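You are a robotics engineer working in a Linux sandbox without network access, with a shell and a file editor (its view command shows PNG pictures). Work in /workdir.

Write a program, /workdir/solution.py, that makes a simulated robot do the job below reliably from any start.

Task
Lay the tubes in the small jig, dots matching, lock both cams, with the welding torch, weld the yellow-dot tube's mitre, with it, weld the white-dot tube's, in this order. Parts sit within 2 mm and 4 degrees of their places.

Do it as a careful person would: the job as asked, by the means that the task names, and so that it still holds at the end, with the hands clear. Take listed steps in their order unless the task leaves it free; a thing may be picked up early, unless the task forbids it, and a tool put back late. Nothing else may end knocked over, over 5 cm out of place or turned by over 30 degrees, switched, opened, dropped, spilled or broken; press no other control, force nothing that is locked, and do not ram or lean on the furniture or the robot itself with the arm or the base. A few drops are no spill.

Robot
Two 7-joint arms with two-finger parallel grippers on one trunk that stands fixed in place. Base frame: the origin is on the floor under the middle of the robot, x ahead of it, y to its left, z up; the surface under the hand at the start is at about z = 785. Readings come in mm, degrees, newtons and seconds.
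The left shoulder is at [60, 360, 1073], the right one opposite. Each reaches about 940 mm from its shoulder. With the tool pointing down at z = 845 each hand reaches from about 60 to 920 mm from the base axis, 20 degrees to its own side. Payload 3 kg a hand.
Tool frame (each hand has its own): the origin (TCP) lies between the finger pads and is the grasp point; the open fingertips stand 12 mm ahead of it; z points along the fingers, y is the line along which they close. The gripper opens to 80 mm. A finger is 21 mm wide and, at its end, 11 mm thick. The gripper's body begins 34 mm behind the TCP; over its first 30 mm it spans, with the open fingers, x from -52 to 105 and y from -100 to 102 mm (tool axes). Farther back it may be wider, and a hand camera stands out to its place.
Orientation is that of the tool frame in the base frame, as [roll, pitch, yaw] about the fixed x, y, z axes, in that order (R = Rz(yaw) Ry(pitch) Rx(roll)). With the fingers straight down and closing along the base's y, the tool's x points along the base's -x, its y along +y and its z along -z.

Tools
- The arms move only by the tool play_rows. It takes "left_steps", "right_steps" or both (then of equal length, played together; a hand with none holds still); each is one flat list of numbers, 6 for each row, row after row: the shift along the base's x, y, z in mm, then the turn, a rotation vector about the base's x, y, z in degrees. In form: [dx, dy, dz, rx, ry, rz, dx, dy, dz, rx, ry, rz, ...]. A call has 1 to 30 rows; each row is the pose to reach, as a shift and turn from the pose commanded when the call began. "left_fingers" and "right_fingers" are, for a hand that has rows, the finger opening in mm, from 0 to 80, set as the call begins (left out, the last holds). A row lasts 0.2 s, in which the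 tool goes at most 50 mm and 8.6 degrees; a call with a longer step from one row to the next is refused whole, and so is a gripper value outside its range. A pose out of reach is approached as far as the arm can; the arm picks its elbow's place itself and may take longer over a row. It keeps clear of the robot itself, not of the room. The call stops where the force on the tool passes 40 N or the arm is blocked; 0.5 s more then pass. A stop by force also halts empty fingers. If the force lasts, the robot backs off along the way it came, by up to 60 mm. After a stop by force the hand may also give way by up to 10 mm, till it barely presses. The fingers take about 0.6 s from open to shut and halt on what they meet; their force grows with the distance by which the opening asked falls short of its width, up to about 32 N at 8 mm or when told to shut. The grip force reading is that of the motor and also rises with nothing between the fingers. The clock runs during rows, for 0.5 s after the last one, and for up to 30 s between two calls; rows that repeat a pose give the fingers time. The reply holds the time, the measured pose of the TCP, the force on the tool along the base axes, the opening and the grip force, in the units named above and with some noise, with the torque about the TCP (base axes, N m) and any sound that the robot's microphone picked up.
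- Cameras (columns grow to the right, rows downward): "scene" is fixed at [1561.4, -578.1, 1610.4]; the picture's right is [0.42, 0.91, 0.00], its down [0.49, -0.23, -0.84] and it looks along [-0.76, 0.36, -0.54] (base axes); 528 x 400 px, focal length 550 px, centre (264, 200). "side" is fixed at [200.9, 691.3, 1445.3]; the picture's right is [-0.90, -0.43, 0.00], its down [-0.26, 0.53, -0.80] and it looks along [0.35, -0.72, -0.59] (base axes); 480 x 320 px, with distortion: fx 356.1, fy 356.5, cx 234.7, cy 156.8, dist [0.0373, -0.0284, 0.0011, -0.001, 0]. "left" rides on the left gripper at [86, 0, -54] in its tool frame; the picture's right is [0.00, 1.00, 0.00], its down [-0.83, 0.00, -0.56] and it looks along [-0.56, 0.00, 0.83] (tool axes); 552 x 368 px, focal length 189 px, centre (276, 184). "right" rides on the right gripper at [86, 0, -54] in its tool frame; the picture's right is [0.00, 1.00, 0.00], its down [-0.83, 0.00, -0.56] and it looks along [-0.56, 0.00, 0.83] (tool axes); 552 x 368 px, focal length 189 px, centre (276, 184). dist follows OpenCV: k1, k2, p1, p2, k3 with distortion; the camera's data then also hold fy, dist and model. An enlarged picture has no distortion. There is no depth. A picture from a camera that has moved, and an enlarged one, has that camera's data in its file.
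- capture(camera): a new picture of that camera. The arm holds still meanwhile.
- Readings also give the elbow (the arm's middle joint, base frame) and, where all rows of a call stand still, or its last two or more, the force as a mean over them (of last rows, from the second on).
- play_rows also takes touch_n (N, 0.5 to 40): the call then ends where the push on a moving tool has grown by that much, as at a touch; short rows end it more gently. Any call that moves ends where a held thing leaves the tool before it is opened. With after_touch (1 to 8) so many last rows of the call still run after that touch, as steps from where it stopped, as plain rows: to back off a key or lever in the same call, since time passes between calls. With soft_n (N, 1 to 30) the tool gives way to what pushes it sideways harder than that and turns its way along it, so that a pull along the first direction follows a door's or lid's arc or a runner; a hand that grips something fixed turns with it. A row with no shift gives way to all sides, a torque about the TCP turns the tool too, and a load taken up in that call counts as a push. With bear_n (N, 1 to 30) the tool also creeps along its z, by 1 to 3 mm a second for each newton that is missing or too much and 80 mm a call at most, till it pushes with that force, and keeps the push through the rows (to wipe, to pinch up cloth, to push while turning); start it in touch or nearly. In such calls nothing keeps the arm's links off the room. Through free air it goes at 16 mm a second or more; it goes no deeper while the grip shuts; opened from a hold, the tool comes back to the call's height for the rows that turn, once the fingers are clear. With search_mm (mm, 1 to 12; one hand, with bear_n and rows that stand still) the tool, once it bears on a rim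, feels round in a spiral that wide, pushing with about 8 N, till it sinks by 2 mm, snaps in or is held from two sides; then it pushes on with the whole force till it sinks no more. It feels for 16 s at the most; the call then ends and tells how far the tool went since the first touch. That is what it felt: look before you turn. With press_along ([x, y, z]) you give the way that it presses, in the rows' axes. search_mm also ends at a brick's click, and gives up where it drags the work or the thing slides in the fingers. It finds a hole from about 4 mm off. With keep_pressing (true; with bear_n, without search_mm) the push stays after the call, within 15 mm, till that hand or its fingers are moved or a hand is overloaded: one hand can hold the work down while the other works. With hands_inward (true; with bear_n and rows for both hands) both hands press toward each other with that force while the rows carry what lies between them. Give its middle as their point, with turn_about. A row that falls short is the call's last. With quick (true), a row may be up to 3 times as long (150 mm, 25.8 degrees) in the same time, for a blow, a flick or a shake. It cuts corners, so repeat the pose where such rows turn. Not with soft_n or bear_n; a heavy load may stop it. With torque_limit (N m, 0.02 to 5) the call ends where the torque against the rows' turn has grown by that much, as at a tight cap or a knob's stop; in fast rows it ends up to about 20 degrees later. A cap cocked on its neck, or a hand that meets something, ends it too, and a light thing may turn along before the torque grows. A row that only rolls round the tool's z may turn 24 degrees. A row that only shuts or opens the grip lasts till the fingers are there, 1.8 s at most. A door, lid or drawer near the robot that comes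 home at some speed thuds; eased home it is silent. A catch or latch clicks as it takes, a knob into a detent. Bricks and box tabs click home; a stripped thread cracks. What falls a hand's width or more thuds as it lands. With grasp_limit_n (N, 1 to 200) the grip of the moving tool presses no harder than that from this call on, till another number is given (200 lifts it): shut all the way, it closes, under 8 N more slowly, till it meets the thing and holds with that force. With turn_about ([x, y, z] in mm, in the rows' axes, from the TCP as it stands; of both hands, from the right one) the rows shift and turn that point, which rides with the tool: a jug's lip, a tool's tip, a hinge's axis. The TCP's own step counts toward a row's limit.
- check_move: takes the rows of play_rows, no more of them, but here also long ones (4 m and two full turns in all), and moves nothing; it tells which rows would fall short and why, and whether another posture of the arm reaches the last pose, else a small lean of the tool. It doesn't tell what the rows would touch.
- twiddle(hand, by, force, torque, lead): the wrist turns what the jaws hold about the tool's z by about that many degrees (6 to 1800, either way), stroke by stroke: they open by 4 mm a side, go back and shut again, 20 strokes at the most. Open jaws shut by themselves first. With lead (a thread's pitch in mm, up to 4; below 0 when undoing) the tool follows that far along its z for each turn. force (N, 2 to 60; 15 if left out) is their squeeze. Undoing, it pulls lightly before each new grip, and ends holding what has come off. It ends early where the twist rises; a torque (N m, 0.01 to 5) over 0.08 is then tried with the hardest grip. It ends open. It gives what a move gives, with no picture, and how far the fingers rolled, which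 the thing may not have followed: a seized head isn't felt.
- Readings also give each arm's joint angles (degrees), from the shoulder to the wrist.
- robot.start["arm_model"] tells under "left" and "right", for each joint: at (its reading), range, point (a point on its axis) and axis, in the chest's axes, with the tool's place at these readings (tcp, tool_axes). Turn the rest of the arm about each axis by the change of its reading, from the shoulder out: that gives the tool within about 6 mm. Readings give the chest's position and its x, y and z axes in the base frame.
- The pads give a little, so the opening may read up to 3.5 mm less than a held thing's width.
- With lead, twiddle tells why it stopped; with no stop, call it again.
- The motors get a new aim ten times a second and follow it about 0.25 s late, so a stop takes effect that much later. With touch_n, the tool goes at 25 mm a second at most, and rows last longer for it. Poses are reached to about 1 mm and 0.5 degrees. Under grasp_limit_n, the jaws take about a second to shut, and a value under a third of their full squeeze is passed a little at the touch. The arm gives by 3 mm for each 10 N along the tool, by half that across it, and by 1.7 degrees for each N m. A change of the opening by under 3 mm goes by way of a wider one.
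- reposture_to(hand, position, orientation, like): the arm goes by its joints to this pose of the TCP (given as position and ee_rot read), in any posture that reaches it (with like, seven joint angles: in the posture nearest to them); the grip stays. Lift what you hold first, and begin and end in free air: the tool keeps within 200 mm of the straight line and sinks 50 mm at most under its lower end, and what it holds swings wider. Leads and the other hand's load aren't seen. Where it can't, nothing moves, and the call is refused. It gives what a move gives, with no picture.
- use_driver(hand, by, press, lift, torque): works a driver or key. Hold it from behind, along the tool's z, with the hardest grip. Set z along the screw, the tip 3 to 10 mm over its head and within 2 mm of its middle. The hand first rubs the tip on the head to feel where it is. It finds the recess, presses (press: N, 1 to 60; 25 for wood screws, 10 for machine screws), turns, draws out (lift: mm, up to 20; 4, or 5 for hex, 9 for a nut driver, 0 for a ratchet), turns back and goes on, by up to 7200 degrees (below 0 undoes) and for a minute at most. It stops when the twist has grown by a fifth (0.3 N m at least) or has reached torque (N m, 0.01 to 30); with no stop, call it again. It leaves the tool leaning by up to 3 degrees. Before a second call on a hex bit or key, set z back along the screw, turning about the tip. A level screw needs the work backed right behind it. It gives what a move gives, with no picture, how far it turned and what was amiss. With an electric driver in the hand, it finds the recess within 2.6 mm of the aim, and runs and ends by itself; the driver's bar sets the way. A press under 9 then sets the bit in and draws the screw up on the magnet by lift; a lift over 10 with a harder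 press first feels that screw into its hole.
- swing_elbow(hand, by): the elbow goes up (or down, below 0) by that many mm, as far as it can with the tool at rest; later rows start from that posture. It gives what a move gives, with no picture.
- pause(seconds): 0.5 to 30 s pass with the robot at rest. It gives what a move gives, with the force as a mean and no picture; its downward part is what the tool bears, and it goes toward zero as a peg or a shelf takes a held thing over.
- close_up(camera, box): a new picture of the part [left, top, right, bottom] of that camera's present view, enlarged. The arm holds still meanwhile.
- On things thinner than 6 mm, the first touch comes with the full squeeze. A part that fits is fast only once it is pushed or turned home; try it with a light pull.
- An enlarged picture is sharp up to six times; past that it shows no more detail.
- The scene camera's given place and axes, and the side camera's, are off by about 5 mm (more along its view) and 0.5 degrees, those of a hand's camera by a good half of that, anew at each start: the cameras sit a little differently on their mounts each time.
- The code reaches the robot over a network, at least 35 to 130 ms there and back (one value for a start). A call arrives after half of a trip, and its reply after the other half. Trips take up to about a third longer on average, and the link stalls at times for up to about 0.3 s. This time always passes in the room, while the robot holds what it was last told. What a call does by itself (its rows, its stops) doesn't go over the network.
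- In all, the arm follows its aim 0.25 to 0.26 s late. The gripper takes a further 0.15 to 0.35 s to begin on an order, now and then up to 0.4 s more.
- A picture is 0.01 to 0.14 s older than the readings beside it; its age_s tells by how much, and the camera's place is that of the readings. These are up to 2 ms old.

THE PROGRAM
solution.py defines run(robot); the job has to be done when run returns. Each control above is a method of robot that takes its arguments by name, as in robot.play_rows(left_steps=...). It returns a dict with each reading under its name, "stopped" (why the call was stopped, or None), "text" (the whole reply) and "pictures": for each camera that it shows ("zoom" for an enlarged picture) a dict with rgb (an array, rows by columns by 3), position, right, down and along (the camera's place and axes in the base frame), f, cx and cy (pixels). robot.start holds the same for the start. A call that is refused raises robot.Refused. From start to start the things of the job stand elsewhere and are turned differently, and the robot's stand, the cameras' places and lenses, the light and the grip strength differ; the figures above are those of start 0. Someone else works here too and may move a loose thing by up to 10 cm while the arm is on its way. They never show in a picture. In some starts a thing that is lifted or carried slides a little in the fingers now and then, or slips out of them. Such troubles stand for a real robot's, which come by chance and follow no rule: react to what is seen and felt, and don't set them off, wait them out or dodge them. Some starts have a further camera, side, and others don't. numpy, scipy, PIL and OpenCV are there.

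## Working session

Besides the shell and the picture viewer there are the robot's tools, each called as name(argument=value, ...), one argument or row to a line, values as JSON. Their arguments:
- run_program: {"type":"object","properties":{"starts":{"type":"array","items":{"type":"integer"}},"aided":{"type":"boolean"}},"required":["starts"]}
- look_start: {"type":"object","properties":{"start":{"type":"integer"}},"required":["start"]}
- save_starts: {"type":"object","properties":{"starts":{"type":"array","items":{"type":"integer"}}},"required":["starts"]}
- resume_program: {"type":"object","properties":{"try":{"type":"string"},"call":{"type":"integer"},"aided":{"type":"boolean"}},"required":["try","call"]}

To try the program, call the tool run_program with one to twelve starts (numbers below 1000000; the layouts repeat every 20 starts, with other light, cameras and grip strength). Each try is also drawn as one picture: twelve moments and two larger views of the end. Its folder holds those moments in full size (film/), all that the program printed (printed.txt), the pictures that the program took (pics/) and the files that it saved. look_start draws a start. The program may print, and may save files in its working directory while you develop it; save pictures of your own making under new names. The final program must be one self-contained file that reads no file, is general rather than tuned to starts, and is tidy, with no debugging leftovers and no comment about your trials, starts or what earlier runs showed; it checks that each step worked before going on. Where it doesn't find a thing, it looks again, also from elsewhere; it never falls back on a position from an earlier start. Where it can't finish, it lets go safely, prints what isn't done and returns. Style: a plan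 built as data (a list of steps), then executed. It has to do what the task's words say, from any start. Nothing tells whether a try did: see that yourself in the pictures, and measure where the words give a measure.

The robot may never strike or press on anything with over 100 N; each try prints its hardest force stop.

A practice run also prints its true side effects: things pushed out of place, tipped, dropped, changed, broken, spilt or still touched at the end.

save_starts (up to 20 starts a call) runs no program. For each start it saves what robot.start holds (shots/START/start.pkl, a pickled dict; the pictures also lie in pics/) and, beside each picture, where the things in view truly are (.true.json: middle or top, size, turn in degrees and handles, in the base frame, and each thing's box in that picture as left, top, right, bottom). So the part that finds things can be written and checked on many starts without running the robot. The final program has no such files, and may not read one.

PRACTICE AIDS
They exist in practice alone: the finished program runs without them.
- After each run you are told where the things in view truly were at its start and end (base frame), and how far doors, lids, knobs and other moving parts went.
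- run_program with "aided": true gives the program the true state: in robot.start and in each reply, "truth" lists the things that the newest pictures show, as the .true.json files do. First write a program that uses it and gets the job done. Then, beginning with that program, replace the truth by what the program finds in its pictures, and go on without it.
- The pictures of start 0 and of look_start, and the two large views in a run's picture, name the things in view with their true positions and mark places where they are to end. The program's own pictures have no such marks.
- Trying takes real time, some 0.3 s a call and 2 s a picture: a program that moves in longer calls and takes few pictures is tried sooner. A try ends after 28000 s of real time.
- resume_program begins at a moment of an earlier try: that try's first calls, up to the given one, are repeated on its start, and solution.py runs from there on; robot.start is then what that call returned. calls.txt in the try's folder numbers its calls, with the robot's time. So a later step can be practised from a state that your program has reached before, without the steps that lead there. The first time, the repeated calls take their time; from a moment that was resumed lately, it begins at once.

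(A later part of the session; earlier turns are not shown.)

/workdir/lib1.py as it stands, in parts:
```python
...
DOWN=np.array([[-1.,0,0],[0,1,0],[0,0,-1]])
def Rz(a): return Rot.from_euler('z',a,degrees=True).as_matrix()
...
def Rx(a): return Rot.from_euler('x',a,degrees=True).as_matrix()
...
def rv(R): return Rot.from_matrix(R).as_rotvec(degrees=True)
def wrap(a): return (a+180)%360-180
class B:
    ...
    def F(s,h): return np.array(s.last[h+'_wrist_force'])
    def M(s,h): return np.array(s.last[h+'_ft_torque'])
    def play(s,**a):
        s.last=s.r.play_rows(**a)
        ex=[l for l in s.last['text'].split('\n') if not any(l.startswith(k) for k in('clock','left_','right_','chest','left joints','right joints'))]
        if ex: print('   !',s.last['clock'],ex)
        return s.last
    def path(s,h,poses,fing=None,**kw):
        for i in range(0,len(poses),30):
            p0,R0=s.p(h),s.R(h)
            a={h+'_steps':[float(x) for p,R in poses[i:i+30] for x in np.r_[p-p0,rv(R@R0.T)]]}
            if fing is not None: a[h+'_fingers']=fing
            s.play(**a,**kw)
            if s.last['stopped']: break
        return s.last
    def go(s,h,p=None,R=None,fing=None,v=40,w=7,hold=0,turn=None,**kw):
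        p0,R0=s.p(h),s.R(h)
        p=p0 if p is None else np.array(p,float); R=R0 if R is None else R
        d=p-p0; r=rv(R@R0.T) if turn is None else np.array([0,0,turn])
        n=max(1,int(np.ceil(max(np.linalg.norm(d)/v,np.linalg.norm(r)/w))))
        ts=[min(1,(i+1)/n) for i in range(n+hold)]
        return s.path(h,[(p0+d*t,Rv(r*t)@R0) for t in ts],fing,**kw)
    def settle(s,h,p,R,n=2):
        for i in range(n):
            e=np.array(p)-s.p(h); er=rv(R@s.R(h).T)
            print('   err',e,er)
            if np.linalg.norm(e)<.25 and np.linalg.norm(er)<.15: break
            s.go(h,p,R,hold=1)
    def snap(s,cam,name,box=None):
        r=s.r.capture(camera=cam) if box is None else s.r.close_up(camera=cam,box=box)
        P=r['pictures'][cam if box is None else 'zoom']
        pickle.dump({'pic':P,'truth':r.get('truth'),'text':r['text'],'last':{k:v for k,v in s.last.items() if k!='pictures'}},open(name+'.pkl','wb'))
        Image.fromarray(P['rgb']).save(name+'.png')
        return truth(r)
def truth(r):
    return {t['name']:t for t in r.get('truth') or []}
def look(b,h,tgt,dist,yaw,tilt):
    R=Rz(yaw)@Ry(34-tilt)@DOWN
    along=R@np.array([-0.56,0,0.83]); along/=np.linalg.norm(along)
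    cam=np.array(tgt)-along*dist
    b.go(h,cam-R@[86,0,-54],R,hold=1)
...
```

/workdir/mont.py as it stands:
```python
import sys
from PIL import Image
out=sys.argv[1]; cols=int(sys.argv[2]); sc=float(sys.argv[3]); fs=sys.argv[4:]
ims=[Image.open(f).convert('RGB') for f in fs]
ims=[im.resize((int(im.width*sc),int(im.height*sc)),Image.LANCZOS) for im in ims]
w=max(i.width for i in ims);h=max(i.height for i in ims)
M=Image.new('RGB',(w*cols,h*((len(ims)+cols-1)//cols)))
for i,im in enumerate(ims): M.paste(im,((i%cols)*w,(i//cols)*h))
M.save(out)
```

run_program(
  starts=[0],
  aided=true,
)

```text
start 0: the program ran to its end; ended at 148 s after 108 calls; force stops 2, the hardest at 42 N; side effects: none; picture: runs/008_start0/film.png
truly, at the start (base frame, mm): mitred bar middle [576.0, 131.0, 797.0], turned 91.0 degrees; yellow-dot tube middle [558.0, 191.0, 797.0], turned -5.0 degrees; white-dot tube middle [537.0, 298.0, 797.0], turned 149.0 degrees; welding torch middle [583.0, -399.0, 801.0], turned -1.0 degrees; torch trigger middle [593.0, -380.0, 801.0], turned to -0.0 degrees (shut 0.0, open 8.0); angle bracket middle [787.0, -100.0, 804.0], turned -90.0 degrees; butt joint plate middle [764.0, 340.0, 787.0], turned -90.0 degrees; fillet base plate middle [770.0, -100.0, 787.0], turned -90.0 degrees; white cam lever middle [670.0, 10.0, 811.0], turned to 90.0 degrees (shut 0.0, open 90.0); yellow cam lever middle [560.0, 10.0, 811.0], turned to 90.0 degrees (shut 0.0, open 90.0); butt joint plate middle [816.0, 340.0, 787.0], turned -90.0 degrees; near clamp arm middle [969.0, -331.0, 900.0], turned to 1.3 degrees (shut 0.0, open 85.0); near clamp handle middle [1001.0, -331.0, 950.0], turned to -0.0 degrees (shut 0.0, open 60.0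); near frame rail middle [945.0, -58.0, 869.0], turned -90.0 degrees; channel offcut middle [810.0, 29.0, 810.0], turned -90.0 degrees; torch cable middle [949.0, -390.0, 858.0]
truly, at the end (base frame, mm): mitred bar middle [624.0, 87.0, 797.0], turned 90.0 degrees; yellow-dot tube middle [548.0, -80.0, 807.0], turned -90.0 degrees; white-dot tube middle [682.0, -80.0, 807.0], turned -90.0 degrees; welding torch middle [583.0, -399.0, 801.0], turned -1.0 degrees; torch trigger middle [593.0, -380.0, 801.0], turned to -0.0 degrees (shut 0.0, open 8.0); gas nozzle middle [466.0, -520.0, 800.0], turned -1.0 degrees; yellow cam lever middle [548.0, 22.0, 811.0], turned to 1.0 degrees (shut 0.0, open 90.0); butt joint plate middle [764.0, 340.0, 787.0], turned -90.0 degrees; white cam lever middle [683.0, 22.0, 811.0], turned to -0.0 degrees (shut 0.0, open 90.0); butt joint plate middle [816.0, 340.0, 787.0], turned -90.0 degrees; channel offcut middle [810.0, 106.0, 810.0], turned -92.0 degrees
truly, parts that move: torch trigger turns from 0 (shut) to 8 (open) degrees: -0 at the start, -0 to -0 on the way, -0 at the end; white cam lever turns from 0 (shut) to 90 (open) degrees: 90 at the start, -0 to 90 on the way, -0 at the end; yellow cam lever turns from 0 (shut) to 90 (open) degrees: 90 at the start, 0.7 to 90 on the way, 1 at the end; near clamp arm turns from 0 (shut) to 85 (open) degrees: 1.3 at the start, 1.3 to 1.3 on the way, 1.3 at the end; near clamp handle turns from 0 (shut) to 60 (open) degrees: -0 at the start, -0 to -0 on the way, -0 at the end
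 -7.5 -1.9] [ 0.   -0.16 -0.04] [-0.4 -0.4  0. ] -0.0
   ! 139.0 ['stops so far: 2, the hardest at 42 N']
   ! 139.9 ['stops so far: 2, the hardest at 42 N']
   ! 143.1 ['stops so far: 2, the hardest at 42 N']
   ! 144.8 ['stops so far: 2, the hardest at 42 N']
{'mitred bar': {'name': 'mitred bar', 'centre': [624.0, 87.0, 797.0], 'size': [25.0, 160.0, 25.0], 'yaw': 90.0, 'tilt': 0, 'foot_top_z': [785.0, 810.0]}, 'yellow-dot tube': {'name': 'yellow-dot tube', 'centre': [548.0, -80.0, 807.0], 'size': [140.0, 25.0, 25.0], 'yaw': -90.0, 'tilt': 0, 'foot_top_z': [795.0, 820.0]}, 'white-dot tube': {'name': 'white-dot tube', 'centre': [682.0, -80.0, 807.0], 'size': [140.0, 25.0, 25.0], 'yaw': -90.0, 'tilt': 0, 'foot_top_z': [795.0, 820.0]}, 'welding torch': {'name': 'welding torch', 'centre': [583.0, -399.0, 801.0], 'size': [247.0, 37.0, 299.0], 'yaw': -1.0, 'tilt': 93, 'foot_top_z': [768.0, 834.0], 'handles': [[611.0, -333.0, 804.0]]}, 'yellow cam lever': {'name': 'yellow cam lever', 'centre': [548.0, 22.0, 811.0], 'handles': [[548.0, 55.0, 830.0]], 'moves': 'turns', 'axis': [0.0, 0.0, -1.0], 'pivot': [548.0, 10.0, 796.0], 'now': 1.0, 'shut_open': [0.0, 90.0]}, 'white cam lever': {'name': 'white cam lever', 'centre': [683.0, 22.0, 811.0], 'handles': [[683.0, 55.0, 830.0]], 'moves': 'turns', 'axis': [0.0, 0.0, 1.0], 'pivot': [683.0, 10.0, 796.0], 'now': -0.0, 'shut_open': [0.0, 90.0]}, 'fillet base plate': {'name': 'fillet base plate', 'centre': [770.0, -100.0, 787.0], 'size': [130.0, 80.0, 4.0], 'yaw': -90.0, 'tilt': 0, 'foot_top_z': [785.0, 789.0]}, 'angle bracket': {'name': 'angle bracket', 'centre': [787.0, -100.0, 804.0], 'size': [100.0, 30.0, 30.0], 'yaw': -90.0, 'tilt': 0, 'foot_top_z': [789.0, 819.0]}, 'channel offcut': {'name': 'channel offcut', 'centre': [810.0, 106.0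, 810.0], 'size': [74.0, 170.0, 50.0], 'yaw': -92.0, 'tilt': 0, 'foot_top_z': [785.0, 835.0]}, 'torch trigger': {'name': 'torch trigger', 'centre': [593.0, -380.0, 801.0], 'handles': [[607.0, -375.0, 801.0]], 'moves': 'turns', 'axis': [0.05, -0.06, 1.0], 'pivot': [573.0, -389.0, 802.0], 'now': -0.0, 'shut_open': [0.0, 8.0]}, 'gas nozzle': {'name': 'gas nozzle', 'centre': [466.0, -520.0, 800.0], 'size': [19.0, 19.0, 53.0], 'yaw': -1.0, 'tilt': 93, 'foot_top_z': [788.0, 811.0]}, 'near frame rail': {'name': 'near frame rail', 'centre': [945.0, -58.0, 869.0], 'size': [860.0, 20.0, 15.0], 'yaw': -90.0, 'tilt': 0, 'foot_top_z': [862.0, 877.0]}}
   ! 147.6 ['stops so far: 2, the hardest at 42 N']
```

```bash
cd /workdir; R=runs/008_start0; grep -v "\['stops so far[^']*'\]" $R/printed.txt | cut -c1-260 | head -90; python3 mont.py v/a.png 3 1 $R/held_?.png $R/over_?.png $R/done_?.png $R/cam.png $R/fin.png
```

```text
mitred bar 1.0 -180.0
   err [-0.9 -0.7 -1.2] [0.09 0.3  0.  ]
   err [-0.1  0.1  0.6] [-0.1 -0.2  0.1]
   ! 8.2 ["stopped in row 2 (left hand): the force on the tool changed by as much as was asked; the commanded pose now lies on the row's line, as far along as the tool got"]
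   err [  0.5  -0.4 -19.1] [0.19 0.3  0.1 ]
   ! 9.2 ['stops so far: 1, the hardest at 42 N', 'stopped in row 2 (left hand): the force on the tool passed its limit at 42 N (the readings are from after the stop); the commanded pose is now the measured one']
   err [ -2.3   2.8 -17.9] [1.8  0.33 0.2 ]
   ! 11.1 ['stops so far: 2, the hardest at 42 N', 'stopped in row 1 (left hand): the force on the tool passed its limit at 40 N (the readings are from after the stop); the commanded pose is now the measured one']
grip 14.3 2.5 [-0.2  0.6  0.1] [0.01 0.03 0.  ] [ 2.7 -3.4 15.7]
lift [ 0.3 -0.8 -0.2] [ 0.02  0.   -0.01]
   err [-0.1  0.1 -1.2] [0.  0.1 0.2]
   err [-1.2  0.2 -0.2] [-0.   0.1 -0.3]
   err [1.  0.2 0.7] [0.  0.1 0.2]
placed [ 0.2 -0.5 -1.9] [-0.8 -0.7 -0.5] [-0.01  0.01 -0.03] [  19.3   60.2   33.1   72.4  -34.6   57.3 -122.1]
{'name': 'mitred bar', 'centre': [624.0, 87.0, 797.0], 'size': [25.0, 160.0, 25.0], 'yaw': 90.0, 'tilt': 0, 'foot_top_z': [785.0, 810.0]}
yellow-dot tube -5.0 -90.0
   err [ 0.76 -0.11  0.8 ] [-0.28  0.23 -0.  ]
   err [-0.64 -0.21  0.5 ] [ 0.29 -0.13 -0.1 ]
   err [ 1.16  1.49 -0.3 ] [-0.19  0.12 -0.1 ]
   err [ 0.06  0.29 -0.2 ] [ 0.29 -0.13  0.4 ]
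grip 24.8 31.5 [0.6 0.5 0.1] [ 0.   -0.04  0.  ] [0.54 0.41 0.2 ]
lift [-0.2 -0.3 -0.9] [0.03 0.01 0.01]
   err [-0.1  0.6 -1.7] [-0.2 -0.3 -0.1]
   err [-0.5 -0.4  0.9] [0.  0.1 0.4]
   err [-0.4  0.4 -0.7] [-0.   0.1 -0.1]
   ! 56.8 ['stops so far: 2, the hardest at 42 N', "stopped in row 8 (left hand): the force on the tool changed by as much as was asked; the commanded pose now lies on the row's line, as far along as the tool got"]
placed [0.2 0.4 3.6] [-0.4 -0.6  0. ] [0.02 0.   0.01] [ 22.8  38.8  19.  104.7 -18.   39.5 -38.1]
{'name': 'yellow-dot tube', 'centre': [547.0, -77.0, 807.0], 'size': [140.0, 25.0, 25.0], 'yaw': -90.0, 'tilt': 0, 'foot_top_z': [795.0, 820.0]}
white-dot tube -31.0 90.0
   err [-2.09  1.96  1.  ] [-0.07 -0.31 -0.3 ]
   err [ 0.41  0.06 -1.2 ] [0.1  0.17 0.2 ]
   err [-0.39 -0.14 -0.1 ] [-0.26  0.15 -0.2 ]
   err [ 0.71 -0.84 -0.2 ] [ 0.22 -0.02 -0.2 ]
grip 24.6 32.4 [-0.1 -0.3  0.4] [-0.03 -0.07 -0.01] [-0.01 -0.26 -1.2 ]
lift [-0.1  0.  -1.4] [-0.03  0.02  0.02]
   err [-1.8  1.1  0.6] [-0.4  0.2  0.1]
   err [ 1.1 -0.2  0. ] [ 0.1 -0.1 -0.4]
   err [ 0.1  0.1 -0.2] [-0.  -0.1  0.1]
placed [-0.1  0.9 -2. ] [-0.1  0.  -0.3] [-0.02  0.02  0.02] [ 42.6  56.4 -12.4  71.   12.8  53.9 117.9]
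{'name': 'white-dot tube', 'centre': [683.0, -77.0, 807.0], 'size': [140.0, 25.0, 25.0], 'yaw': -90.0, 'tilt': 0, 'foot_top_z': [795.0, 820.0]}
   err [-0.3 -1.1 -1.7] [-0.1  0.5 -0.1]
   err [-0.4  1.3  0.1] [ 0.1 -0.2 -0.1]
knob 17.2 [0.9 3.  0. ] [-0.09  0.02 -0.12] [-0.3  0.1 -1.3]
15 [ 2.4 -2.3 -3.7] [ 0.18  0.08 -0.02] [ 0.03 -1.75 -1.3 ] 76.9
30 [ 3.9 -4.1 -7.4] [0.03 0.03 0.23] [ 0.33 -0.5  -1.  ] 60.9
45 [ 2.1 -4.1 -8. ] [ 0.04 -0.02  0.15] [ 0.08 -0.22 -1.2 ] 45.2
60 [ 2.2 -0.2 -9.2] [-0.08 -0.08  0.02] [-0.6   0.53 -0.8 ] 29.2
75 [  1.8  -1.8 -16.3] [ 0.02 -0.01  0.06] [ 0.25  0.03 -0.7 ] 15.6
90 [  2.3  -2.4 -15.7] [-0.02  0.01  0.  ] [ 0.2  0.4 -0.6] 0.7
   err [ 0.3 -1.7 -1.5] [0.5 0.1 0.2]
   err [-0.2  0.9  0.4] [-0.5 -0.1 -0.3]
knob 17.4 [-0.8 -0.5 -0.1] [ 0.03  0.01 -0.01] [ 0.1  0.6 -0.1]
15 [ 0.1  0.2 -0.6] [ 0.16 -0.06  0.11] [-0.13 -0.35 -0.2 ] 75.2
30 [ 0.5 -2.7 -2. ] [ 0.02 -0.09  0.02] [-0.23 -0.9  -0.2 ] 60.7
45 [-3.4 -3.8  0.1] [-0.02 -0.03 -0.17] [-0.48 -0.62 -0.2 ] 45.4
60 [-2.4 -5.  -0.7] [ 0.05 -0.15 -0.1 ] [-0.9  -0.67 -0.2 ] 30.8
75 [-3.6 -4.6 -2.8] [ 0.07 -0.18 -0.06] [-0.25 -0.47 -0.2 ] 15.0
90 [-4.  -7.5 -1.9] [ 0.   -0.16 -0.04] [-0.4 -0.4  0. ] -0.0
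{'mitred bar': {'name': 'mitred bar', 'centre': [624.0, 87.0, 797.0], 'size': [25.0, 160.0, 25.0], 'yaw': 90.0, 'tilt': 0, 'foot_top_z': [785.0, 810.0]}, 'yellow-dot tube': {'name': 'yellow-dot tube', 'centre': [548.0, -80.0, 807.0], 'size': [140.0, 25.0, 25.0
```

View /workdir/v/a.png

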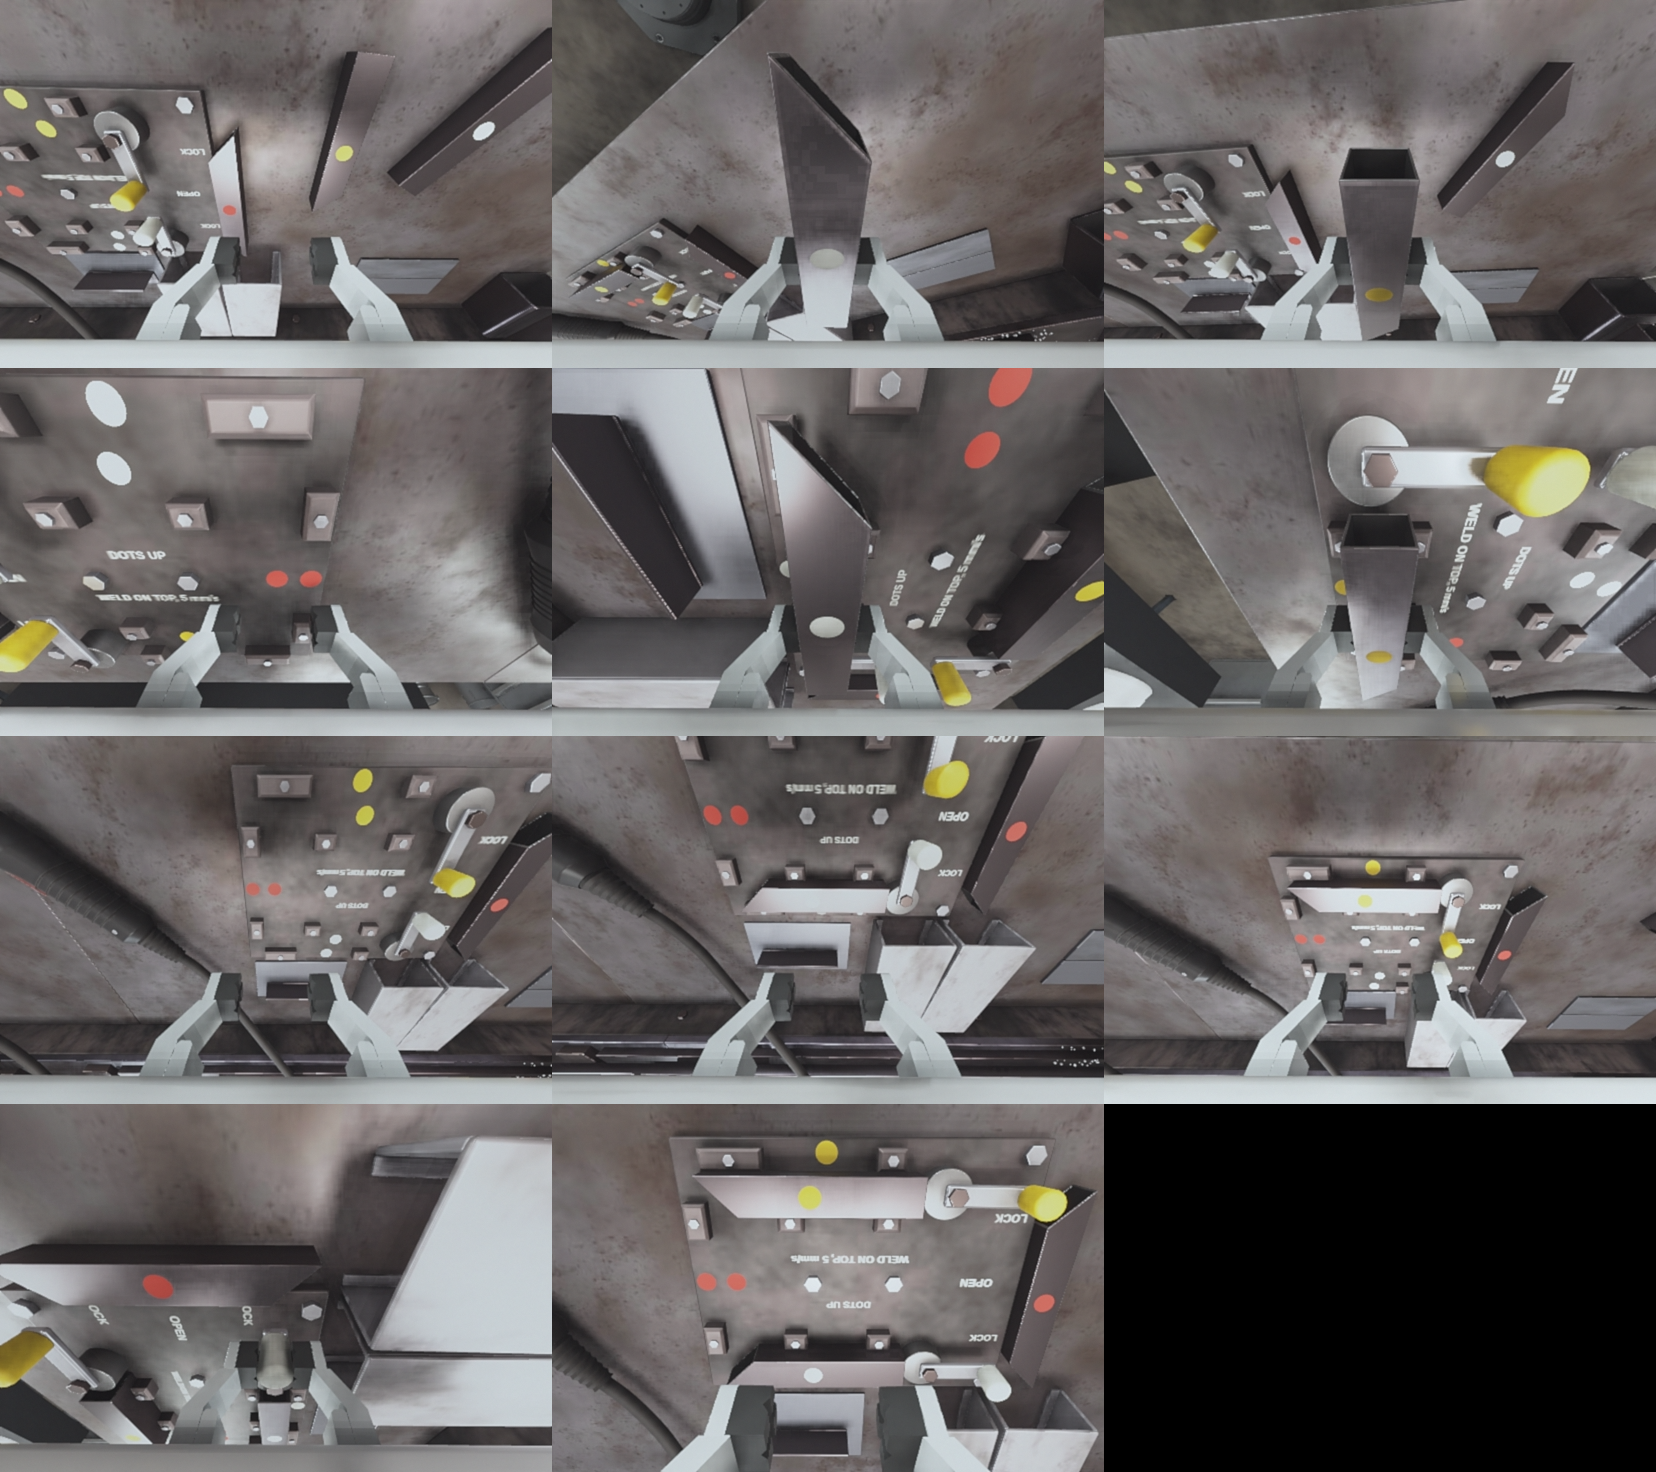

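```bash
cd /workdir; cat > kin.py <<'E'
import numpy as np,pickle
from scipy.spatial.transform import Rotation as Rot
from lib1 import Rx,Ry,Rz,Rv,rv,DOWN
S=pickle.load(open('shots/0/start.pkl','rb'))
class Arm:
    def __init__(s,m,chest):
        s.at=np.array(m['at']); s.rng=np.array(m['range']); s.pt=np.array(m['point'])+chest
        s.ax=np.array(m['axis']); s.ax/=np.linalg.norm(s.ax,axis=1)[:,None]
        s.tcp=np.array(m['tcp'])+chest; s.R0=np.array(m['tool_axes']).T
        s.K=np.array([np.cross(np.eye(3),a) for a in s.ax]); s.K2=s.K@s.K
    def fk(s,q):
        R=np.eye(3); t=np.zeros(3); P=[];A=[]
        d=np.radians(q-s.at)
        E=np.eye(3)+np.sin(d)[:,None,None]*s.K+(1-np.cos(d))[:,None,None]*s.K2
        for i in range(7):
            P.append(R@s.pt[i]+t);A.append(R@s.ax[i])
            t=t+R@(s.pt[i]-E[i]@s.pt[i]); R=R@E[i]
        return R@s.tcp+t,R@s.R0,np.array(P),np.array(A)
    def ik(s,p,R,q,it=60,gain=0.3):
        q=np.array(q,float); mid=s.rng.mean(1); half=(s.rng[:,1]-s.rng[:,0])/2
        for k in range(it):
            p1,R1,P,A=s.fk(q)
            e=np.r_[(p-p1)/300,np.radians(rv(R@R1.T))]
            J=np.vstack([np.cross(A,p1-P).T/300,A.T])
            Ji=J.T@np.linalg.inv(J@J.T+1e-3*np.eye(6))
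            n=np.linalg.norm(e)
            if n>.3: e*=.3/n
            z=-gain*((q-mid)/half)**5*(k<it-8)
            q=np.clip(q+np.degrees(Ji@e+(np.eye(7)-Ji@J)@z),s.rng[:,0],s.rng[:,1])
        p1,R1,P,A=s.fk(q)
        return q,np.linalg.norm(p-p1)+3*np.linalg.norm(rv(R@R1.T))
    def margin(s,q): return np.min(np.minimum(q-s.rng[:,0],s.rng[:,1]-q)-[0,0,0,25,0,0,0])
ARM={h:Arm(S['arm_model'][h],np.array(S['chest position'])) for h in('left','right')}
def torch_R(psi,theta,phi=0):
    # columns: a (back along the handle), t (trigger side), m
    e=np.radians(40+theta)
    a=np.array([np.cos(e),0,np.sin(e)]); t=np.array([np.sin(e),0,-np.cos(e)])
    return Rz(psi)@Rx(phi)@np.c_[a,t,np.cross(t,a)]
TIP=np.array([-251.8,75.9,0])
def hands(tip,T,sR,sL,cR=1,cL=1,aR=8):
    a,t,m=T.T; G=tip-T@TIP
    def fr(z,c,s):
        z=z*np.cos(np.radians(s))+a*np.sin(np.radians(s))
        y=t*np.sign(np.dot(np.cross(t,z),-a*c)); return np.c_[np.cross(y,z),y,z]
    return (G+aR*a,fr(-m,cR,sR)),(G-27*a+5*t,fr(m,cL,sL))
E
cat > o1.py <<'E'
from kin import *
import itertools
T=torch_R(0,0); print(T)
seeds={'right':[[0,10,0,120,80,80,-20],[0,10,0,120,80,80,-130],[0,10,0,120,80,80,60]],'left':[[0,10,0,120,80,80,-20],[0,10,0,120,80,80,-130],[0,10,0,120,80,80,60]]}
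def best(h,p,R):
    o=[]
    for s in seeds[h]:
        for sg in(1,-1):
            s2=np.array(s,float); s2[4]*=sg
            q,e=ARM[h].ik(p,R,s2,40)
            if e<2: o.append((ARM[h].margin(q),q))
    return max(o,key=lambda x:x[0]) if o else (-99,None)
for tip in [(745,-200,828),(745,-50,828),(385,-200,828),(385,-50,828),(535,-150,828)]:
    print('tip',tip)
    for psi,th in [(0,0),(0,15),(15,15),(30,15),(0,25),(15,25)]:
        s=f'psi {psi} th {th}:'
        for c in (1,-1):
            r,l=hands(np.array(tip),torch_R(psi,th),0,0,c,c)
            for h,x in(('right',r),('left',l)):
                m,q=best(h,*x); s+=f' {h[0]}{c} {m:.0f} {q.round().astype(int) if q is not None else ""}'
        print(s)
E
python3 o1.py
```

```text
[[ 0.77  0.64  0.  ]
 [ 0.    0.   -1.  ]
 [ 0.64 -0.77  0.  ]]
tip (745, -200, 828)
psi 0 th 0: r1 -99  l1 -99  r-1 -99  l-1 -99 
psi 0 th 15: r1 28 [-21  59  33  59  63  81 -75] l1 -99  r-1 16 [ -6  55   5  58  85  92 103] l-1 -99 
psi 15 th 15: r1 -99  l1 8 [ 10  87  79  39  18  27 -63] r-1 -99  l-1 1 [ 25  72  18  32  88  42 105]
psi 30 th 15: r1 -99  l1 22 [   5   77   73   53   66    7 -101] r-1 -99  l-1 21 [ 15  63  38  52 102  21  76]
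psi 0 th 25: r1 46 [-22  45  27  77  72  83 -92] l1 -4 [ 15  87  76  27  17  49 -69] r-1 33 [-7 43  4 76 86 92 86] l-1 -99 
psi 15 th 25: r1 22 [-17  60  28  53  62  99 -83] l1 25 [  9  67  52  56  70  28 -97] r-1 21 [-10  58  12  52  74 104  95] l-1 24 [19 60 27 55 93 38 82]
tip (745, -50, 828)
psi 0 th 0: r1 -99  l1 -99  r-1 -99  l-1 -99 
psi 0 th 15: r1 24 [-11  62  40  55  61  68 -74] l1 21 [ -5  70  50  52  51  57 -73] r-1 15 [  4  57  10  54  86  79 104] l-1 17 [ 11  62  13  50  86  70 102]
psi 15 th 15: r1 -99  l1 41 [ -9  58  46  72  77  41 -90] r-1 -99  l-1 30 [ 3 51 24 71 93 52 89]
psi 30 th 15: r1 -99  l1 51 [   1   44   28   82  113   39 -108] r-1 -99  l-1 49 [ -5  47  38  81 109  35  70]
psi 0 th 25: r1 43 [-13  49  34  74  73  68 -92] l1 38 [ -5  56  39  69  71  58 -93] r-1 32 [ 1 44 12 74 87 78 87] l-1 34 [ 8 51 16 69 88 68 85]
psi 15 th 25: r1 19 [ -6  62  32  50  62  86 -81] l1 51 [   7   42   19   82  102   54 -106] r-1 18 [ 2 60 13 49 77 92 97] l-1 45 [ 2 44 26 82 98 51 74]
tip (385, -200, 828)
psi 0 th 0: r1 14 [ -5   8  -2 135  85  94 -92] l1 39 [   9   31   37  110  114   51 -101] r-1 14 [ -3   8  -3 135  85  94  88] l-1 40 [  5  33  42 109 112  48  78]
psi 0 th 15: r1 3 [  -7   -6    0  146   84   95 -106] l1 30 [  17   20   31  119  122   54 -116] r-1 3 [ -7  -6   0 146  84  95  74] l-1 31 [ 12  21  36 118 122  52  63]
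psi 15 th 15: r1 12 [   6    2  -10  137   75  103 -105] l1 19 [  21   14   29  125  145   50 -128] r-1 13 [ 57   4 -63 136  77 106  74] l-1 19 [ 15  15  35 125 145  49  51]
psi 30 th 15: r1 22 [   1    9   -2  127   67  111 -106] l1 -99  r-1 22 [ 51  15 -55 127  73 120  71] l-1 -99 
psi 0 th 25: r1 -5 [  -8  -15   -1  154   83   96 -115] l1 25 [  18   15   32  124  127   54 -128] r-1 -5 [ -8 -15   0 154  83  96  65] l-1 25 [ 17  15  33 124 127  54  52]
psi 15 th 25: r1 5 [  -7   -6    0  144   73  104 -115] l1 14 [  25   10   28  128  150   49 -140] r-1 5 [ -8  -6   1 144  73 104  64] l-1 14 [ 21  11  32 128 150  49  40]
tip (385, -50, 828)
psi 0 th 0: r1 16 [  4   9  10 133 100  80 -93] l1 20 [  9  15  19 129 110  71 -98] r-1 16 [  3   9  11 133 100  80  87] l-1 20 [  5  15  23 129 109  70  82]
psi 0 th 15: r1 5 [  25   -4   -9  144  102   79 -106] l1 10 [  11    4   19  139  114   71 -112] r-1 5 [  9  -4   7 144 103  80  74] l-1 10 [ 12   4  19 139 114  71  68]
psi 15 th 15: r1 15 [   6    4   10  134   90   89 -103] l1 3 [  45   -2  -11  146  132   63 -119] r-1 15 [  7   4  10 134  90  89  77] l-1 3 [ 19  -2  15 146 133  64  61]
psi 30 th 15: r1 25 [   9   12    9  124   80   97 -101] l1 -2 [  60   -8  -22  151  153   55 -132] r-1 25 [ 61  17 -46 124  88 109  78] l-1 -2 [ 26  -8  12 151 154  57  52]
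psi 0 th 25: r1 -2 [  44  -14  -25  151  102   73 -117] l1 6 [ 133  -86 -104  143  -70  -13   -3] r-1 -3 [ 13 -13   5 152 105  79  65] l-1 10 [ 135  -81 -106  139  -83  -18 -168]
psi 15 th 25: r1 7 [  28   -4  -12  142   91   88 -113] l1 -1 [  68   -8  -30  150  136   58 -133] r-1 7 [ 46  -5 -29 142  90  87  67] l-1 -1 [ 25  -8  13 150 137  62  51]
tip (535, -150, 828)
psi 0 th 0: r1 45 [ -5  28   6 104  88  88 -83] l1 57 [ 14  42  21  88 100  59 -85] r-1 22 [  0  28   0 104  90  90  97] l-1 24 [ 7 44 30 88 95 55 95]
psi 0 th 15: r1 31 [ -3  16   4 118  90  89 -99] l1 49 [   2   35   36  100  100   53 -105] r-1 31 [ -2  16   3 118  90  89  81] l-1 43 [  7  34  31 101 102  55  76]
psi 15 th 15: r1 42 [ -2  24   5 107  80  99 -96] l1 40 [   6   27   32  109  123   47 -117] r-1 35 [ 42  33 -49 107  98 118  84] l-1 41 [  3  29  36 108 122  46  62]
psi 30 th 15: r1 55 [ -1  32   6  94  72 109 -93] l1 16 [  14   21   25  115  148   45 -130] r-1 35 [ 37  40 -44  94  93 129  84] l-1 17 [  6  23  34 114 147  43  47]
psi 0 th 25: r1 22 [  -2    8    2  127   90   89 -110] l1 41 [   7   27   32  108  107   56 -117] r-1 22 [ -2   8   2 127  90  89  70] l-1 41 [  6  28  32 108 107  56  63]
psi 15 th 25: r1 33 [  -2   16    3  116   80  100 -108] l1 35 [  13   21   27  114  129   49 -128] r-1 33 [ 38  21 -42 116  88 111  71] l-1 35 [  8  22  33 114 128  48  51]
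```

```bash
cd /workdir; cat >> lib1.py <<'E'
def torch_R(psi,theta,phi=0):
    e=np.radians(40+theta)
    a=np.array([np.cos(e),0,np.sin(e)]); t=np.array([np.sin(e),0,-np.cos(e)])
    return Rz(psi)@Rx(phi)@np.c_[a,t,np.cross(t,a)]
TIP=np.array([-251.8,75.9,0]); NOZ=np.array([-231.3,50,0])
def torch_truth(T):
    G=np.array(T['welding torch']['handles'][0]); N=np.array(T['gas nozzle']['centre']); m=np.array(T['torch trigger']['axis'])
    d=(N-G)/np.linalg.norm(N-G); m=m-d*(m@d); m/=np.linalg.norm(m)
    d0=NOZ/np.linalg.norm(NOZ); m0=np.array([0,0,1.])
    sg=-1
    R=np.c_[d,m,np.cross(d,m)]@np.c_[d0,m0,sg*np.cross(d0,m0)].T
    return N-R@NOZ,R
E
sed -i "s/'left joints','right joints'/'left joints','right joints','stops so'/" lib1.py
cat lib1.py > solution.py; cat >> solution.py <<'E'
def run(robot):
    b=B(robot); h='left'
    T=truth(robot.start)
    c=(np.array(T['white cam lever']['pivot'])+T['yellow cam lever']['pivot'])/2
    O=np.array([round(c[0]/5)*5,c[1]-147.5,795])
    b.go('right',[550,-400,1100])
    for name,at,off in [('mitred bar',(0,0.8),0),('yellow-dot tube',(-67.5,59.5),-16),('white-dot tube',(67.5,59.5),-16)]:
        t=T[name]
        for k in range(3):
            yaw=t['yaw']
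            g=np.array(t['centre'])+Rz(yaw)@[off,0,0]; g[2]=809
            base=yaw+(90 if 'bar' in name else 0)
            gy=(base+90)%180-90
            py=wrap(gy+(-90-yaw))
            if py>100: py-=360
            R=Rz(gy)@DOWN
            b.go(h,np.r_[g[:2],900],R,fing=38)
            b.go(h,g+[0,0,30],R)
            t2=b.snap(h,'pre')[name]
            if t2['centre']==t['centre']: break
            t=t2
        b.go(h,g,R,v=10,touch_n=8)
        b.go(h,fing=0,hold=3); print('grip',b.last[h+'_finger_gap'],b.last[h+'_grip_force'],b.F(h),b.M(h),b.p(h)-g)
        b.go(h,np.r_[g[:2],900],R,v=20)
        P=O+[at[0],at[1]-off,24]; R=Rz(py)@DOWN
        b.go(h,np.r_[P[:2],900],R,turn=py-gy)
        b.go(h,P+[0,0,20],R,v=20); b.settle(h,P+[0,0,20],R,2)
        b.go(h,P-[0,0,2],R,v=3,touch_n=6); print('placed',b.p(h)-P,b.F(h),b.M(h),b.q(h))
        b.go(h,fing=36,hold=2)
        b.go(h,np.r_[P[:2],920],R,v=20)
        b.go(h,np.r_[P[:2],920],Rz(0)@DOWN,turn=-py)
        print(b.snap(h,'done_'+name[0]).get(name))
    for name,sg in [('yellow cam lever',1),('white cam lever',-1)]:
        piv=O+[-67.5*sg,147.5,0]
        def pose(a):
            return piv+Rz(a*sg)@[45*sg,0,0]+[0,0,38],Rz(a*sg)@DOWN
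        p,R=pose(0)
        b.go(h,p+[0,0,70],R,fing=30); b.go(h,p+[0,0,25],R)
        b.go(h,p,R,v=5,touch_n=8)
        b.go(h,fing=0,hold=3); print('knob',b.last[h+'_finger_gap'],b.F(h),b.M(h),b.p(h)-p)
        for a0 in range(0,90,30):
            b.path(h,[pose(a) for a in np.arange(a0+3,a0+31,3)])
            print(a0+30,b.F(h),b.M(h),b.p(h)-pose(a0+30)[0],b.snap(h,'cam').get(name,{}).get('now'))
        b.go(h,fing=30,hold=2)
        b.go(h,b.p(h)+[0,0,80]); b.go(h,R=DOWN)
    look(b,h,O+[0,70,0],260,0,25); b.snap(h,'fin',[126,84,426,284])
    b.go(h,[500,300,1050],DOWN,fing=80)
E
```

```text
(no output)
```

run_program(
  starts=[0],
  aided=true,
)

```text
start 0: the program ran to its end; ended at 125 s after 75 calls; force stops 0; side effects: none; picture: runs/009_start0/film.png
truly, at the start (base frame, mm): mitred bar middle [576.0, 131.0, 797.0], turned 91.0 degrees; yellow-dot tube middle [558.0, 191.0, 797.0], turned -5.0 degrees; white-dot tube middle [537.0, 298.0, 797.0], turned 149.0 degrees; welding torch middle [583.0, -399.0, 801.0], turned -1.0 degrees; torch trigger middle [593.0, -380.0, 801.0], turned to -0.0 degrees (shut 0.0, open 8.0); angle bracket middle [787.0, -100.0, 804.0], turned -90.0 degrees; butt joint plate middle [764.0, 340.0, 787.0], turned -90.0 degrees; fillet base plate middle [770.0, -100.0, 787.0], turned -90.0 degrees; white cam lever middle [670.0, 10.0, 811.0], turned to 90.0 degrees (shut 0.0, open 90.0); yellow cam lever middle [560.0, 10.0, 811.0], turned to 90.0 degrees (shut 0.0, open 90.0); butt joint plate middle [816.0, 340.0, 787.0], turned -90.0 degrees; near clamp arm middle [969.0, -331.0, 900.0], turned to 1.3 degrees (shut 0.0, open 85.0); near clamp handle middle [1001.0, -331.0, 950.0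], turned to -0.0 degrees (shut 0.0, open 60.0); near frame rail middle [945.0, -58.0, 869.0], turned -90.0 degrees; channel offcut middle [810.0, 29.0, 810.0], turned -90.0 degrees; torch cable middle [949.0, -390.0, 858.0]
truly, at the end (base frame, mm): mitred bar middle [615.0, -138.0, 807.0], turned -90.0 degrees; yellow-dot tube middle [548.0, -80.0, 807.0], turned -90.0 degrees; white-dot tube middle [546.0, 313.0, 797.0], turned 145.0 degrees; welding torch middle [583.0, -399.0, 801.0], turned -1.0 degrees; torch trigger middle [593.0, -380.0, 801.0], turned to -0.0 degrees (shut 0.0, open 8.0); gas nozzle middle [466.0, -520.0, 800.0], turned -1.0 degrees; yellow cam lever middle [548.0, 22.0, 811.0], turned to 0.2 degrees (shut 0.0, open 90.0); butt joint plate middle [764.0, 340.0, 787.0], turned -90.0 degrees; white cam lever middle [683.0, 22.0, 811.0], turned to -0.0 degrees (shut 0.0, open 90.0); butt joint plate middle [816.0, 340.0, 787.0], turned -90.0 degrees; channel offcut middle [810.0, 106.0, 810.0], turned -92.0 degrees
truly, parts that move: torch trigger turns from 0 (shut) to 8 (open) degrees: -0 at the start, -0 to -0 on the way, -0 at the end; white cam lever turns from 0 (shut) to 90 (open) degrees: 90 at the start, -0 to 90 on the way, -0 at the end; yellow cam lever turns from 0 (shut) to 90 (open) degrees: 90 at the start, 0.2 to 90 on the way, 0.2 at the end; near clamp arm turns from 0 (shut) to 85 (open) degrees: 1.3 at the start, 1.3 to 1.3 on the way, 1.3 at the end; near clamp handle turns from 0 (shut) to 60 (open) degrees: -0 at the start, -0 to -0 on the way, -0 at the end
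grip 24.6 31.6 [ 0.6 -0.9  2.1] [0.   0.16 0.  ] [-0.1  0.9 -0.3]
   err [-0.1  0.7 -0.8] [0.2 0.2 0.5]
   err [-1.  -0.6  0. ] [-0.1 -0.2  0. ]
   ! 21.7 ["stopped in row 8 (left hand): the force on the tool changed by as much as was asked; the commanded pose now lies on the row's line, as far along as the tool got"]
placed [ 0.2 -0.9  1.5] [-1.2  0.6  0.9] [ 0.02 -0.12  0.08] [  18.9   59.3   33.6   73.   -34.4   57.3 -122.3]
{'name': 'mitred bar', 'centre': [615.0, -138.0, 807.0], 'size': [25.0, 160.0, 25.0], 'yaw': -90.0, 'tilt': 0, 'foot_top_z': [795.0, 820.0]}
grip 24.6 32.3 [0.1 0.1 0.4] [ 0.   -0.01  0.04] [-0.16  0.31 -0.2 ]
   err [ 0.4 -0.9  1.1] [0.  0.1 0.1]
   err [-1.2 -0.4 -0.7] [-0.2 -0.4  0.1]
   ! 48.4 ["stopped in row 8 (left hand): the force on the tool changed by as much as was asked; the commanded pose now lies on the row's line, as far along as the tool got"]
placed [ 0.3 -0.8 -0.2] [0.1 0.2 0.3] [ 0.06 -0.02  0.  ] [ 24.7  38.4  17.2 104.6 -16.6  39.4 -38.7]
{'name': 'yellow-dot tube', 'centre': [548.0, -79.0, 807.0], 'size': [140.0, 25.0, 25.0], 'yaw': -90.0, 'tilt': 0, 'foot_top_z': [795.0, 820.0]}
grip 24.5 32.1 [0.1 0.  1.3] [ 0.05 -0.02  0.02] [-0.21  0.74  0.9 ]
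   ! 64.8 ['stopped in row 3 (left hand): the held thing left the tool; the commanded pose is now the measured one']
   err [ 0.9 -0.6 -0.6] [-0.3 -0.1 -0.2]
   err [-0.7 -0.9  0.4] [0.2 0.2 0.3]
placed [ 0.7 -0.4 -1.8] [ 0.1  0.1 -1.2] [-0.01 -0.01  0.01] [ 41.1  55.9 -10.2  70.7  10.5  54.3 119.2]
{'name': 'white-dot tube', 'centre': [546.0, 313.0, 797.0], 'size': [140.0, 25.0, 25.0], 'yaw': 145.0, 'tilt': 0, 'foot_top_z': [785.0, 810.0]}
knob 17.5 [-0.9  5.1  0.5] [-0.07  0.02 -0.18] [-1.4  0.2  0.4]
30 [ 1.8 -4.1  0.8] [-0.05 -0.03  0.09] [ 0.53 -2.8   0.2 ] 63.3
60 [ 1.8 -3.2  0.8] [-0.12 -0.09  0.06] [-0.1  -0.57  0.2 ] 30.0
90 [ 1.8 -5.5 -0.3] [0.   0.02 0.04] [ 0.  -0.4  0.1] 0.3
knob 17.6 [-3.1  3.3  0.6] [ 0.06 -0.03  0.08] [-0.7  0.3 -0.2]
30 [-7.3 -0.1  0.4] [-0.03 -0.06 -0.06] [-1.23 -2.   -0.2 ] 63.0
60 [-4.9 -0.2  0. ] [ 0.06  0.   -0.12] [-0.5  -0.57  0.  ] 31.0
90 [-8.1 -1.5 -0.3] [ 0.03 -0.14  0.18] [-0.1  0.1 -0.1] -0.0
```

```bash
cd /workdir; python3 - <<'E'
s=open('solution.py').read()
s=s.replace("for name,at,off in [('mitred bar',(0,0.8),0),('yellow-dot tube',(-67.5,59.5),-16),('white-dot tube',(67.5,59.5),-16)]:","todo=[('mitred bar',(0,0.8),0),('yellow-dot tube',(-67.5,59.5),-16),('white-dot tube',(67.5,59.5),-16)]\n    while todo:\n        name,at,off=todo[0]")
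s=s.replace("        P=O+[at[0]","        if b.last['stopped']:\n            b.go(h,np.r_[g[:2],900],R,fing=38); T.update(b.snap(h,'pre')); continue\n        todo.pop(0)\n        P=O+[at[0]")
open('solution.py','w').write(s)
E
```

```text
(no output)
```

run_program(
  starts=[0],
  aided=true,
)

```text
start 0: the program ran to its end; ended at 124 s after 75 calls; force stops 0; side effects: none; picture: runs/010_start0/film.png
truly, at the start (base frame, mm): mitred bar middle [576.0, 131.0, 797.0], turned 91.0 degrees; yellow-dot tube middle [558.0, 191.0, 797.0], turned -5.0 degrees; white-dot tube middle [537.0, 298.0, 797.0], turned 149.0 degrees; welding torch middle [583.0, -399.0, 801.0], turned -1.0 degrees; torch trigger middle [593.0, -380.0, 801.0], turned to -0.0 degrees (shut 0.0, open 8.0); angle bracket middle [787.0, -100.0, 804.0], turned -90.0 degrees; butt joint plate middle [764.0, 340.0, 787.0], turned -90.0 degrees; fillet base plate middle [770.0, -100.0, 787.0], turned -90.0 degrees; white cam lever middle [670.0, 10.0, 811.0], turned to 90.0 degrees (shut 0.0, open 90.0); yellow cam lever middle [560.0, 10.0, 811.0], turned to 90.0 degrees (shut 0.0, open 90.0); butt joint plate middle [816.0, 340.0, 787.0], turned -90.0 degrees; near clamp arm middle [969.0, -331.0, 900.0], turned to 1.3 degrees (shut 0.0, open 85.0); near clamp handle middle [1001.0, -331.0, 950.0], turned to -0.0 degrees (shut 0.0, open 60.0); near frame rail middle [945.0, -58.0, 869.0], turned -90.0 degrees; channel offcut middle [810.0, 29.0, 810.0], turned -90.0 degrees; torch cable middle [949.0, -390.0, 858.0]
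truly, at the end (base frame, mm): mitred bar middle [615.0, -137.0, 807.0], turned -91.0 degrees; yellow-dot tube middle [468.0, -54.0, 797.0], turned -89.0 degrees; white-dot tube middle [682.0, -80.0, 807.0], turned -90.0 degrees; welding torch middle [583.0, -399.0, 801.0], turned -1.0 degrees; torch trigger middle [593.0, -380.0, 801.0], turned to -0.0 degrees (shut 0.0, open 8.0); gas nozzle middle [466.0, -520.0, 800.0], turned -1.0 degrees; yellow cam lever middle [548.0, 22.0, 811.0], turned to 0.1 degrees (shut 0.0, open 90.0); butt joint plate middle [764.0, 340.0, 787.0], turned -90.0 degrees; white cam lever middle [683.0, 22.0, 811.0], turned to -0.0 degrees (shut 0.0, open 90.0); butt joint plate middle [816.0, 340.0, 787.0], turned -90.0 degrees; channel offcut middle [810.0, 106.0, 810.0], turned -92.0 degrees
truly, parts that move: torch trigger turns from 0 (shut) to 8 (open) degrees: -0 at the start, -0 to -0 on the way, -0 at the end; white cam lever turns from 0 (shut) to 90 (open) degrees: 90 at the start, -0 to 90 on the way, -0 at the end; yellow cam lever turns from 0 (shut) to 90 (open) degrees: 90 at the start, 0.1 to 90 on the way, 0.1 at the end; near clamp arm turns from 0 (shut) to 85 (open) degrees: 1.3 at the start, 1.3 to 1.3 on the way, 1.3 at the end; near clamp handle turns from 0 (shut) to 60 (open) degrees: -0 at the start, -0 to -0 on the way, -0 at the end
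grip 24.3 32.1 [-0.7  0.4  1.1] [-0.01  0.23 -0.06] [-0.1 -0.2 -0.1]
   err [ 0.4  0.1 -1.3] [ 0.1 -0.2  0.3]
   err [-1.6 -0.6  0.2] [ 0.1 -0.3 -0.2]
   ! 21.5 ["stopped in row 8 (left hand): the force on the tool changed by as much as was asked; the commanded pose now lies on the row's line, as far along as the tool got"]
placed [ 0.5 -0.1  2.5] [-0.8 -0.3  0.6] [-0.04  0.06  0.04] [  19.    59.2   33.5   72.9  -34.3   57.7 -122.5]
{'name': 'mitred bar', 'centre': [615.0, -137.0, 807.0], 'size': [25.0, 160.0, 25.0], 'yaw': -90.0, 'tilt': 0, 'foot_top_z': [795.0, 820.0]}
grip 24.7 31.9 [ 0.1 -0.1  1. ] [ 0.01 -0.03  0.01] [0.34 1.01 0.8 ]
   ! 43.2 ['stopped in row 1 (left hand): the held thing left the tool; the commanded pose is now the measured one']
   err [  0.6   0.8 -61.6] [-0.1 -0.3 -0.1]
   err [-0.6  0.  -0.7] [-0.  0.  0.]
placed [ 0.6 -0.3 -1.9] [-0.2  0.3 -0.3] [ 0.01 -0.02 -0.03] [ 24.8  38.5  17.  104.6 -16.8  39.3 -38.5]
{'name': 'yellow-dot tube', 'centre': [468.0, -54.0, 797.0], 'size': [140.0, 25.0, 25.0], 'yaw': -89.0, 'tilt': 180, 'foot_top_z': [785.0, 810.0]}
grip 24.1 32.5 [ 0.  -0.2 -0.4] [-0.06 -0.01  0.03] [0.09 0.84 1.4 ]
   err [ 0.4 -0.5  0.1] [-0.1  0.1  0.1]
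   err [0.7 0.  0.5] [ 0.3 -0.2 -0.4]
   ! 72.7 ["stopped in row 8 (left hand): the force on the tool changed by as much as was asked; the commanded pose now lies on the row's line, as far along as the tool got"]
placed [0.2 0.1 1.6] [ 0.9  0.4 -0.5] [-0.11  0.05  0.05] [ 42.9  55.6 -12.8  71.2  12.9  54.5 118. ]
{'name': 'white-dot tube', 'centre': [683.0, -77.0, 807.0], 'size': [140.0, 25.0, 25.0], 'yaw': -90.0, 'tilt': 0, 'foot_top_z': [795.0, 820.0]}
knob 17.1 [-1.   5.2  1.7] [-0.09  0.04 -0.12] [-0.8  0.1  0.2]
30 [ 1.1 -2.  -0.3] [-0.09 -0.02  0.01] [ 0.73 -2.9   0.4 ] 63.3
60 [ 5.8 -2.6  0.3] [0.08 0.11 0.16] [ 0.   -0.17  0.2 ] 30.0
90 [ 5.5 -3.7  0.8] [ 0.04 -0.04  0.16] [ 0.2 -0.1  0.3] 0.1
knob 17.6 [-0.3  3.1  0.7] [ 0.04 -0.03  0.02] [-0.6  0.3  0. ]
30 [-7.   0.5 -0.5] [-0.1  -0.05 -0.1 ] [-1.73 -1.7   0.  ] 62.9
60 [-5.5  1.4  0.3] [ 0.03 -0.12 -0.11] [-0.8   0.13 -0.1 ] 30.6
90 [-4.4  0.6  1.2] [0.02 0.17 0.07] [-0.1  0.4 -0.2] -0.0
```

```bash
cd /workdir; python3 - <<'E'
s=open('solution.py').read()
s=s.replace("-16)","-8)")
a=s.index("        b.go(h,np.r_[g[:2],900],R,v=20)\n"); e=s.index("        b.go(h,P-[0,0,2]")
s=s[:a]+"""        P=O+[at[0],at[1]-off,24]; R=Rz(py)@DOWN
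        n=int(max(np.linalg.norm(P-g)/40,abs(py-gy)/8))+1
        poses=[(g+[0,0,32],Rz(gy)@DOWN),(g+[0,0,62],Rz(gy)@DOWN)]+[(np.r_[(g+(P-g)*t)[:2],871],Rz(gy+(py-gy)*t)@DOWN) for t in np.arange(1,n+1)/n]+[(P+[0,0,35],R),(P+[0,0,18],R)]
        b.path(h,poses)
        if b.last['stopped']:
            b.go(h,np.r_[g[:2],900],Rz(gy)@DOWN,fing=38); T.update(b.snap(h,'pre')); continue
        todo.pop(0)
"""+s[e:]
open('solution.py','w').write(s)
E
cp solution.py stage1.py
```

```text
(no output)
```

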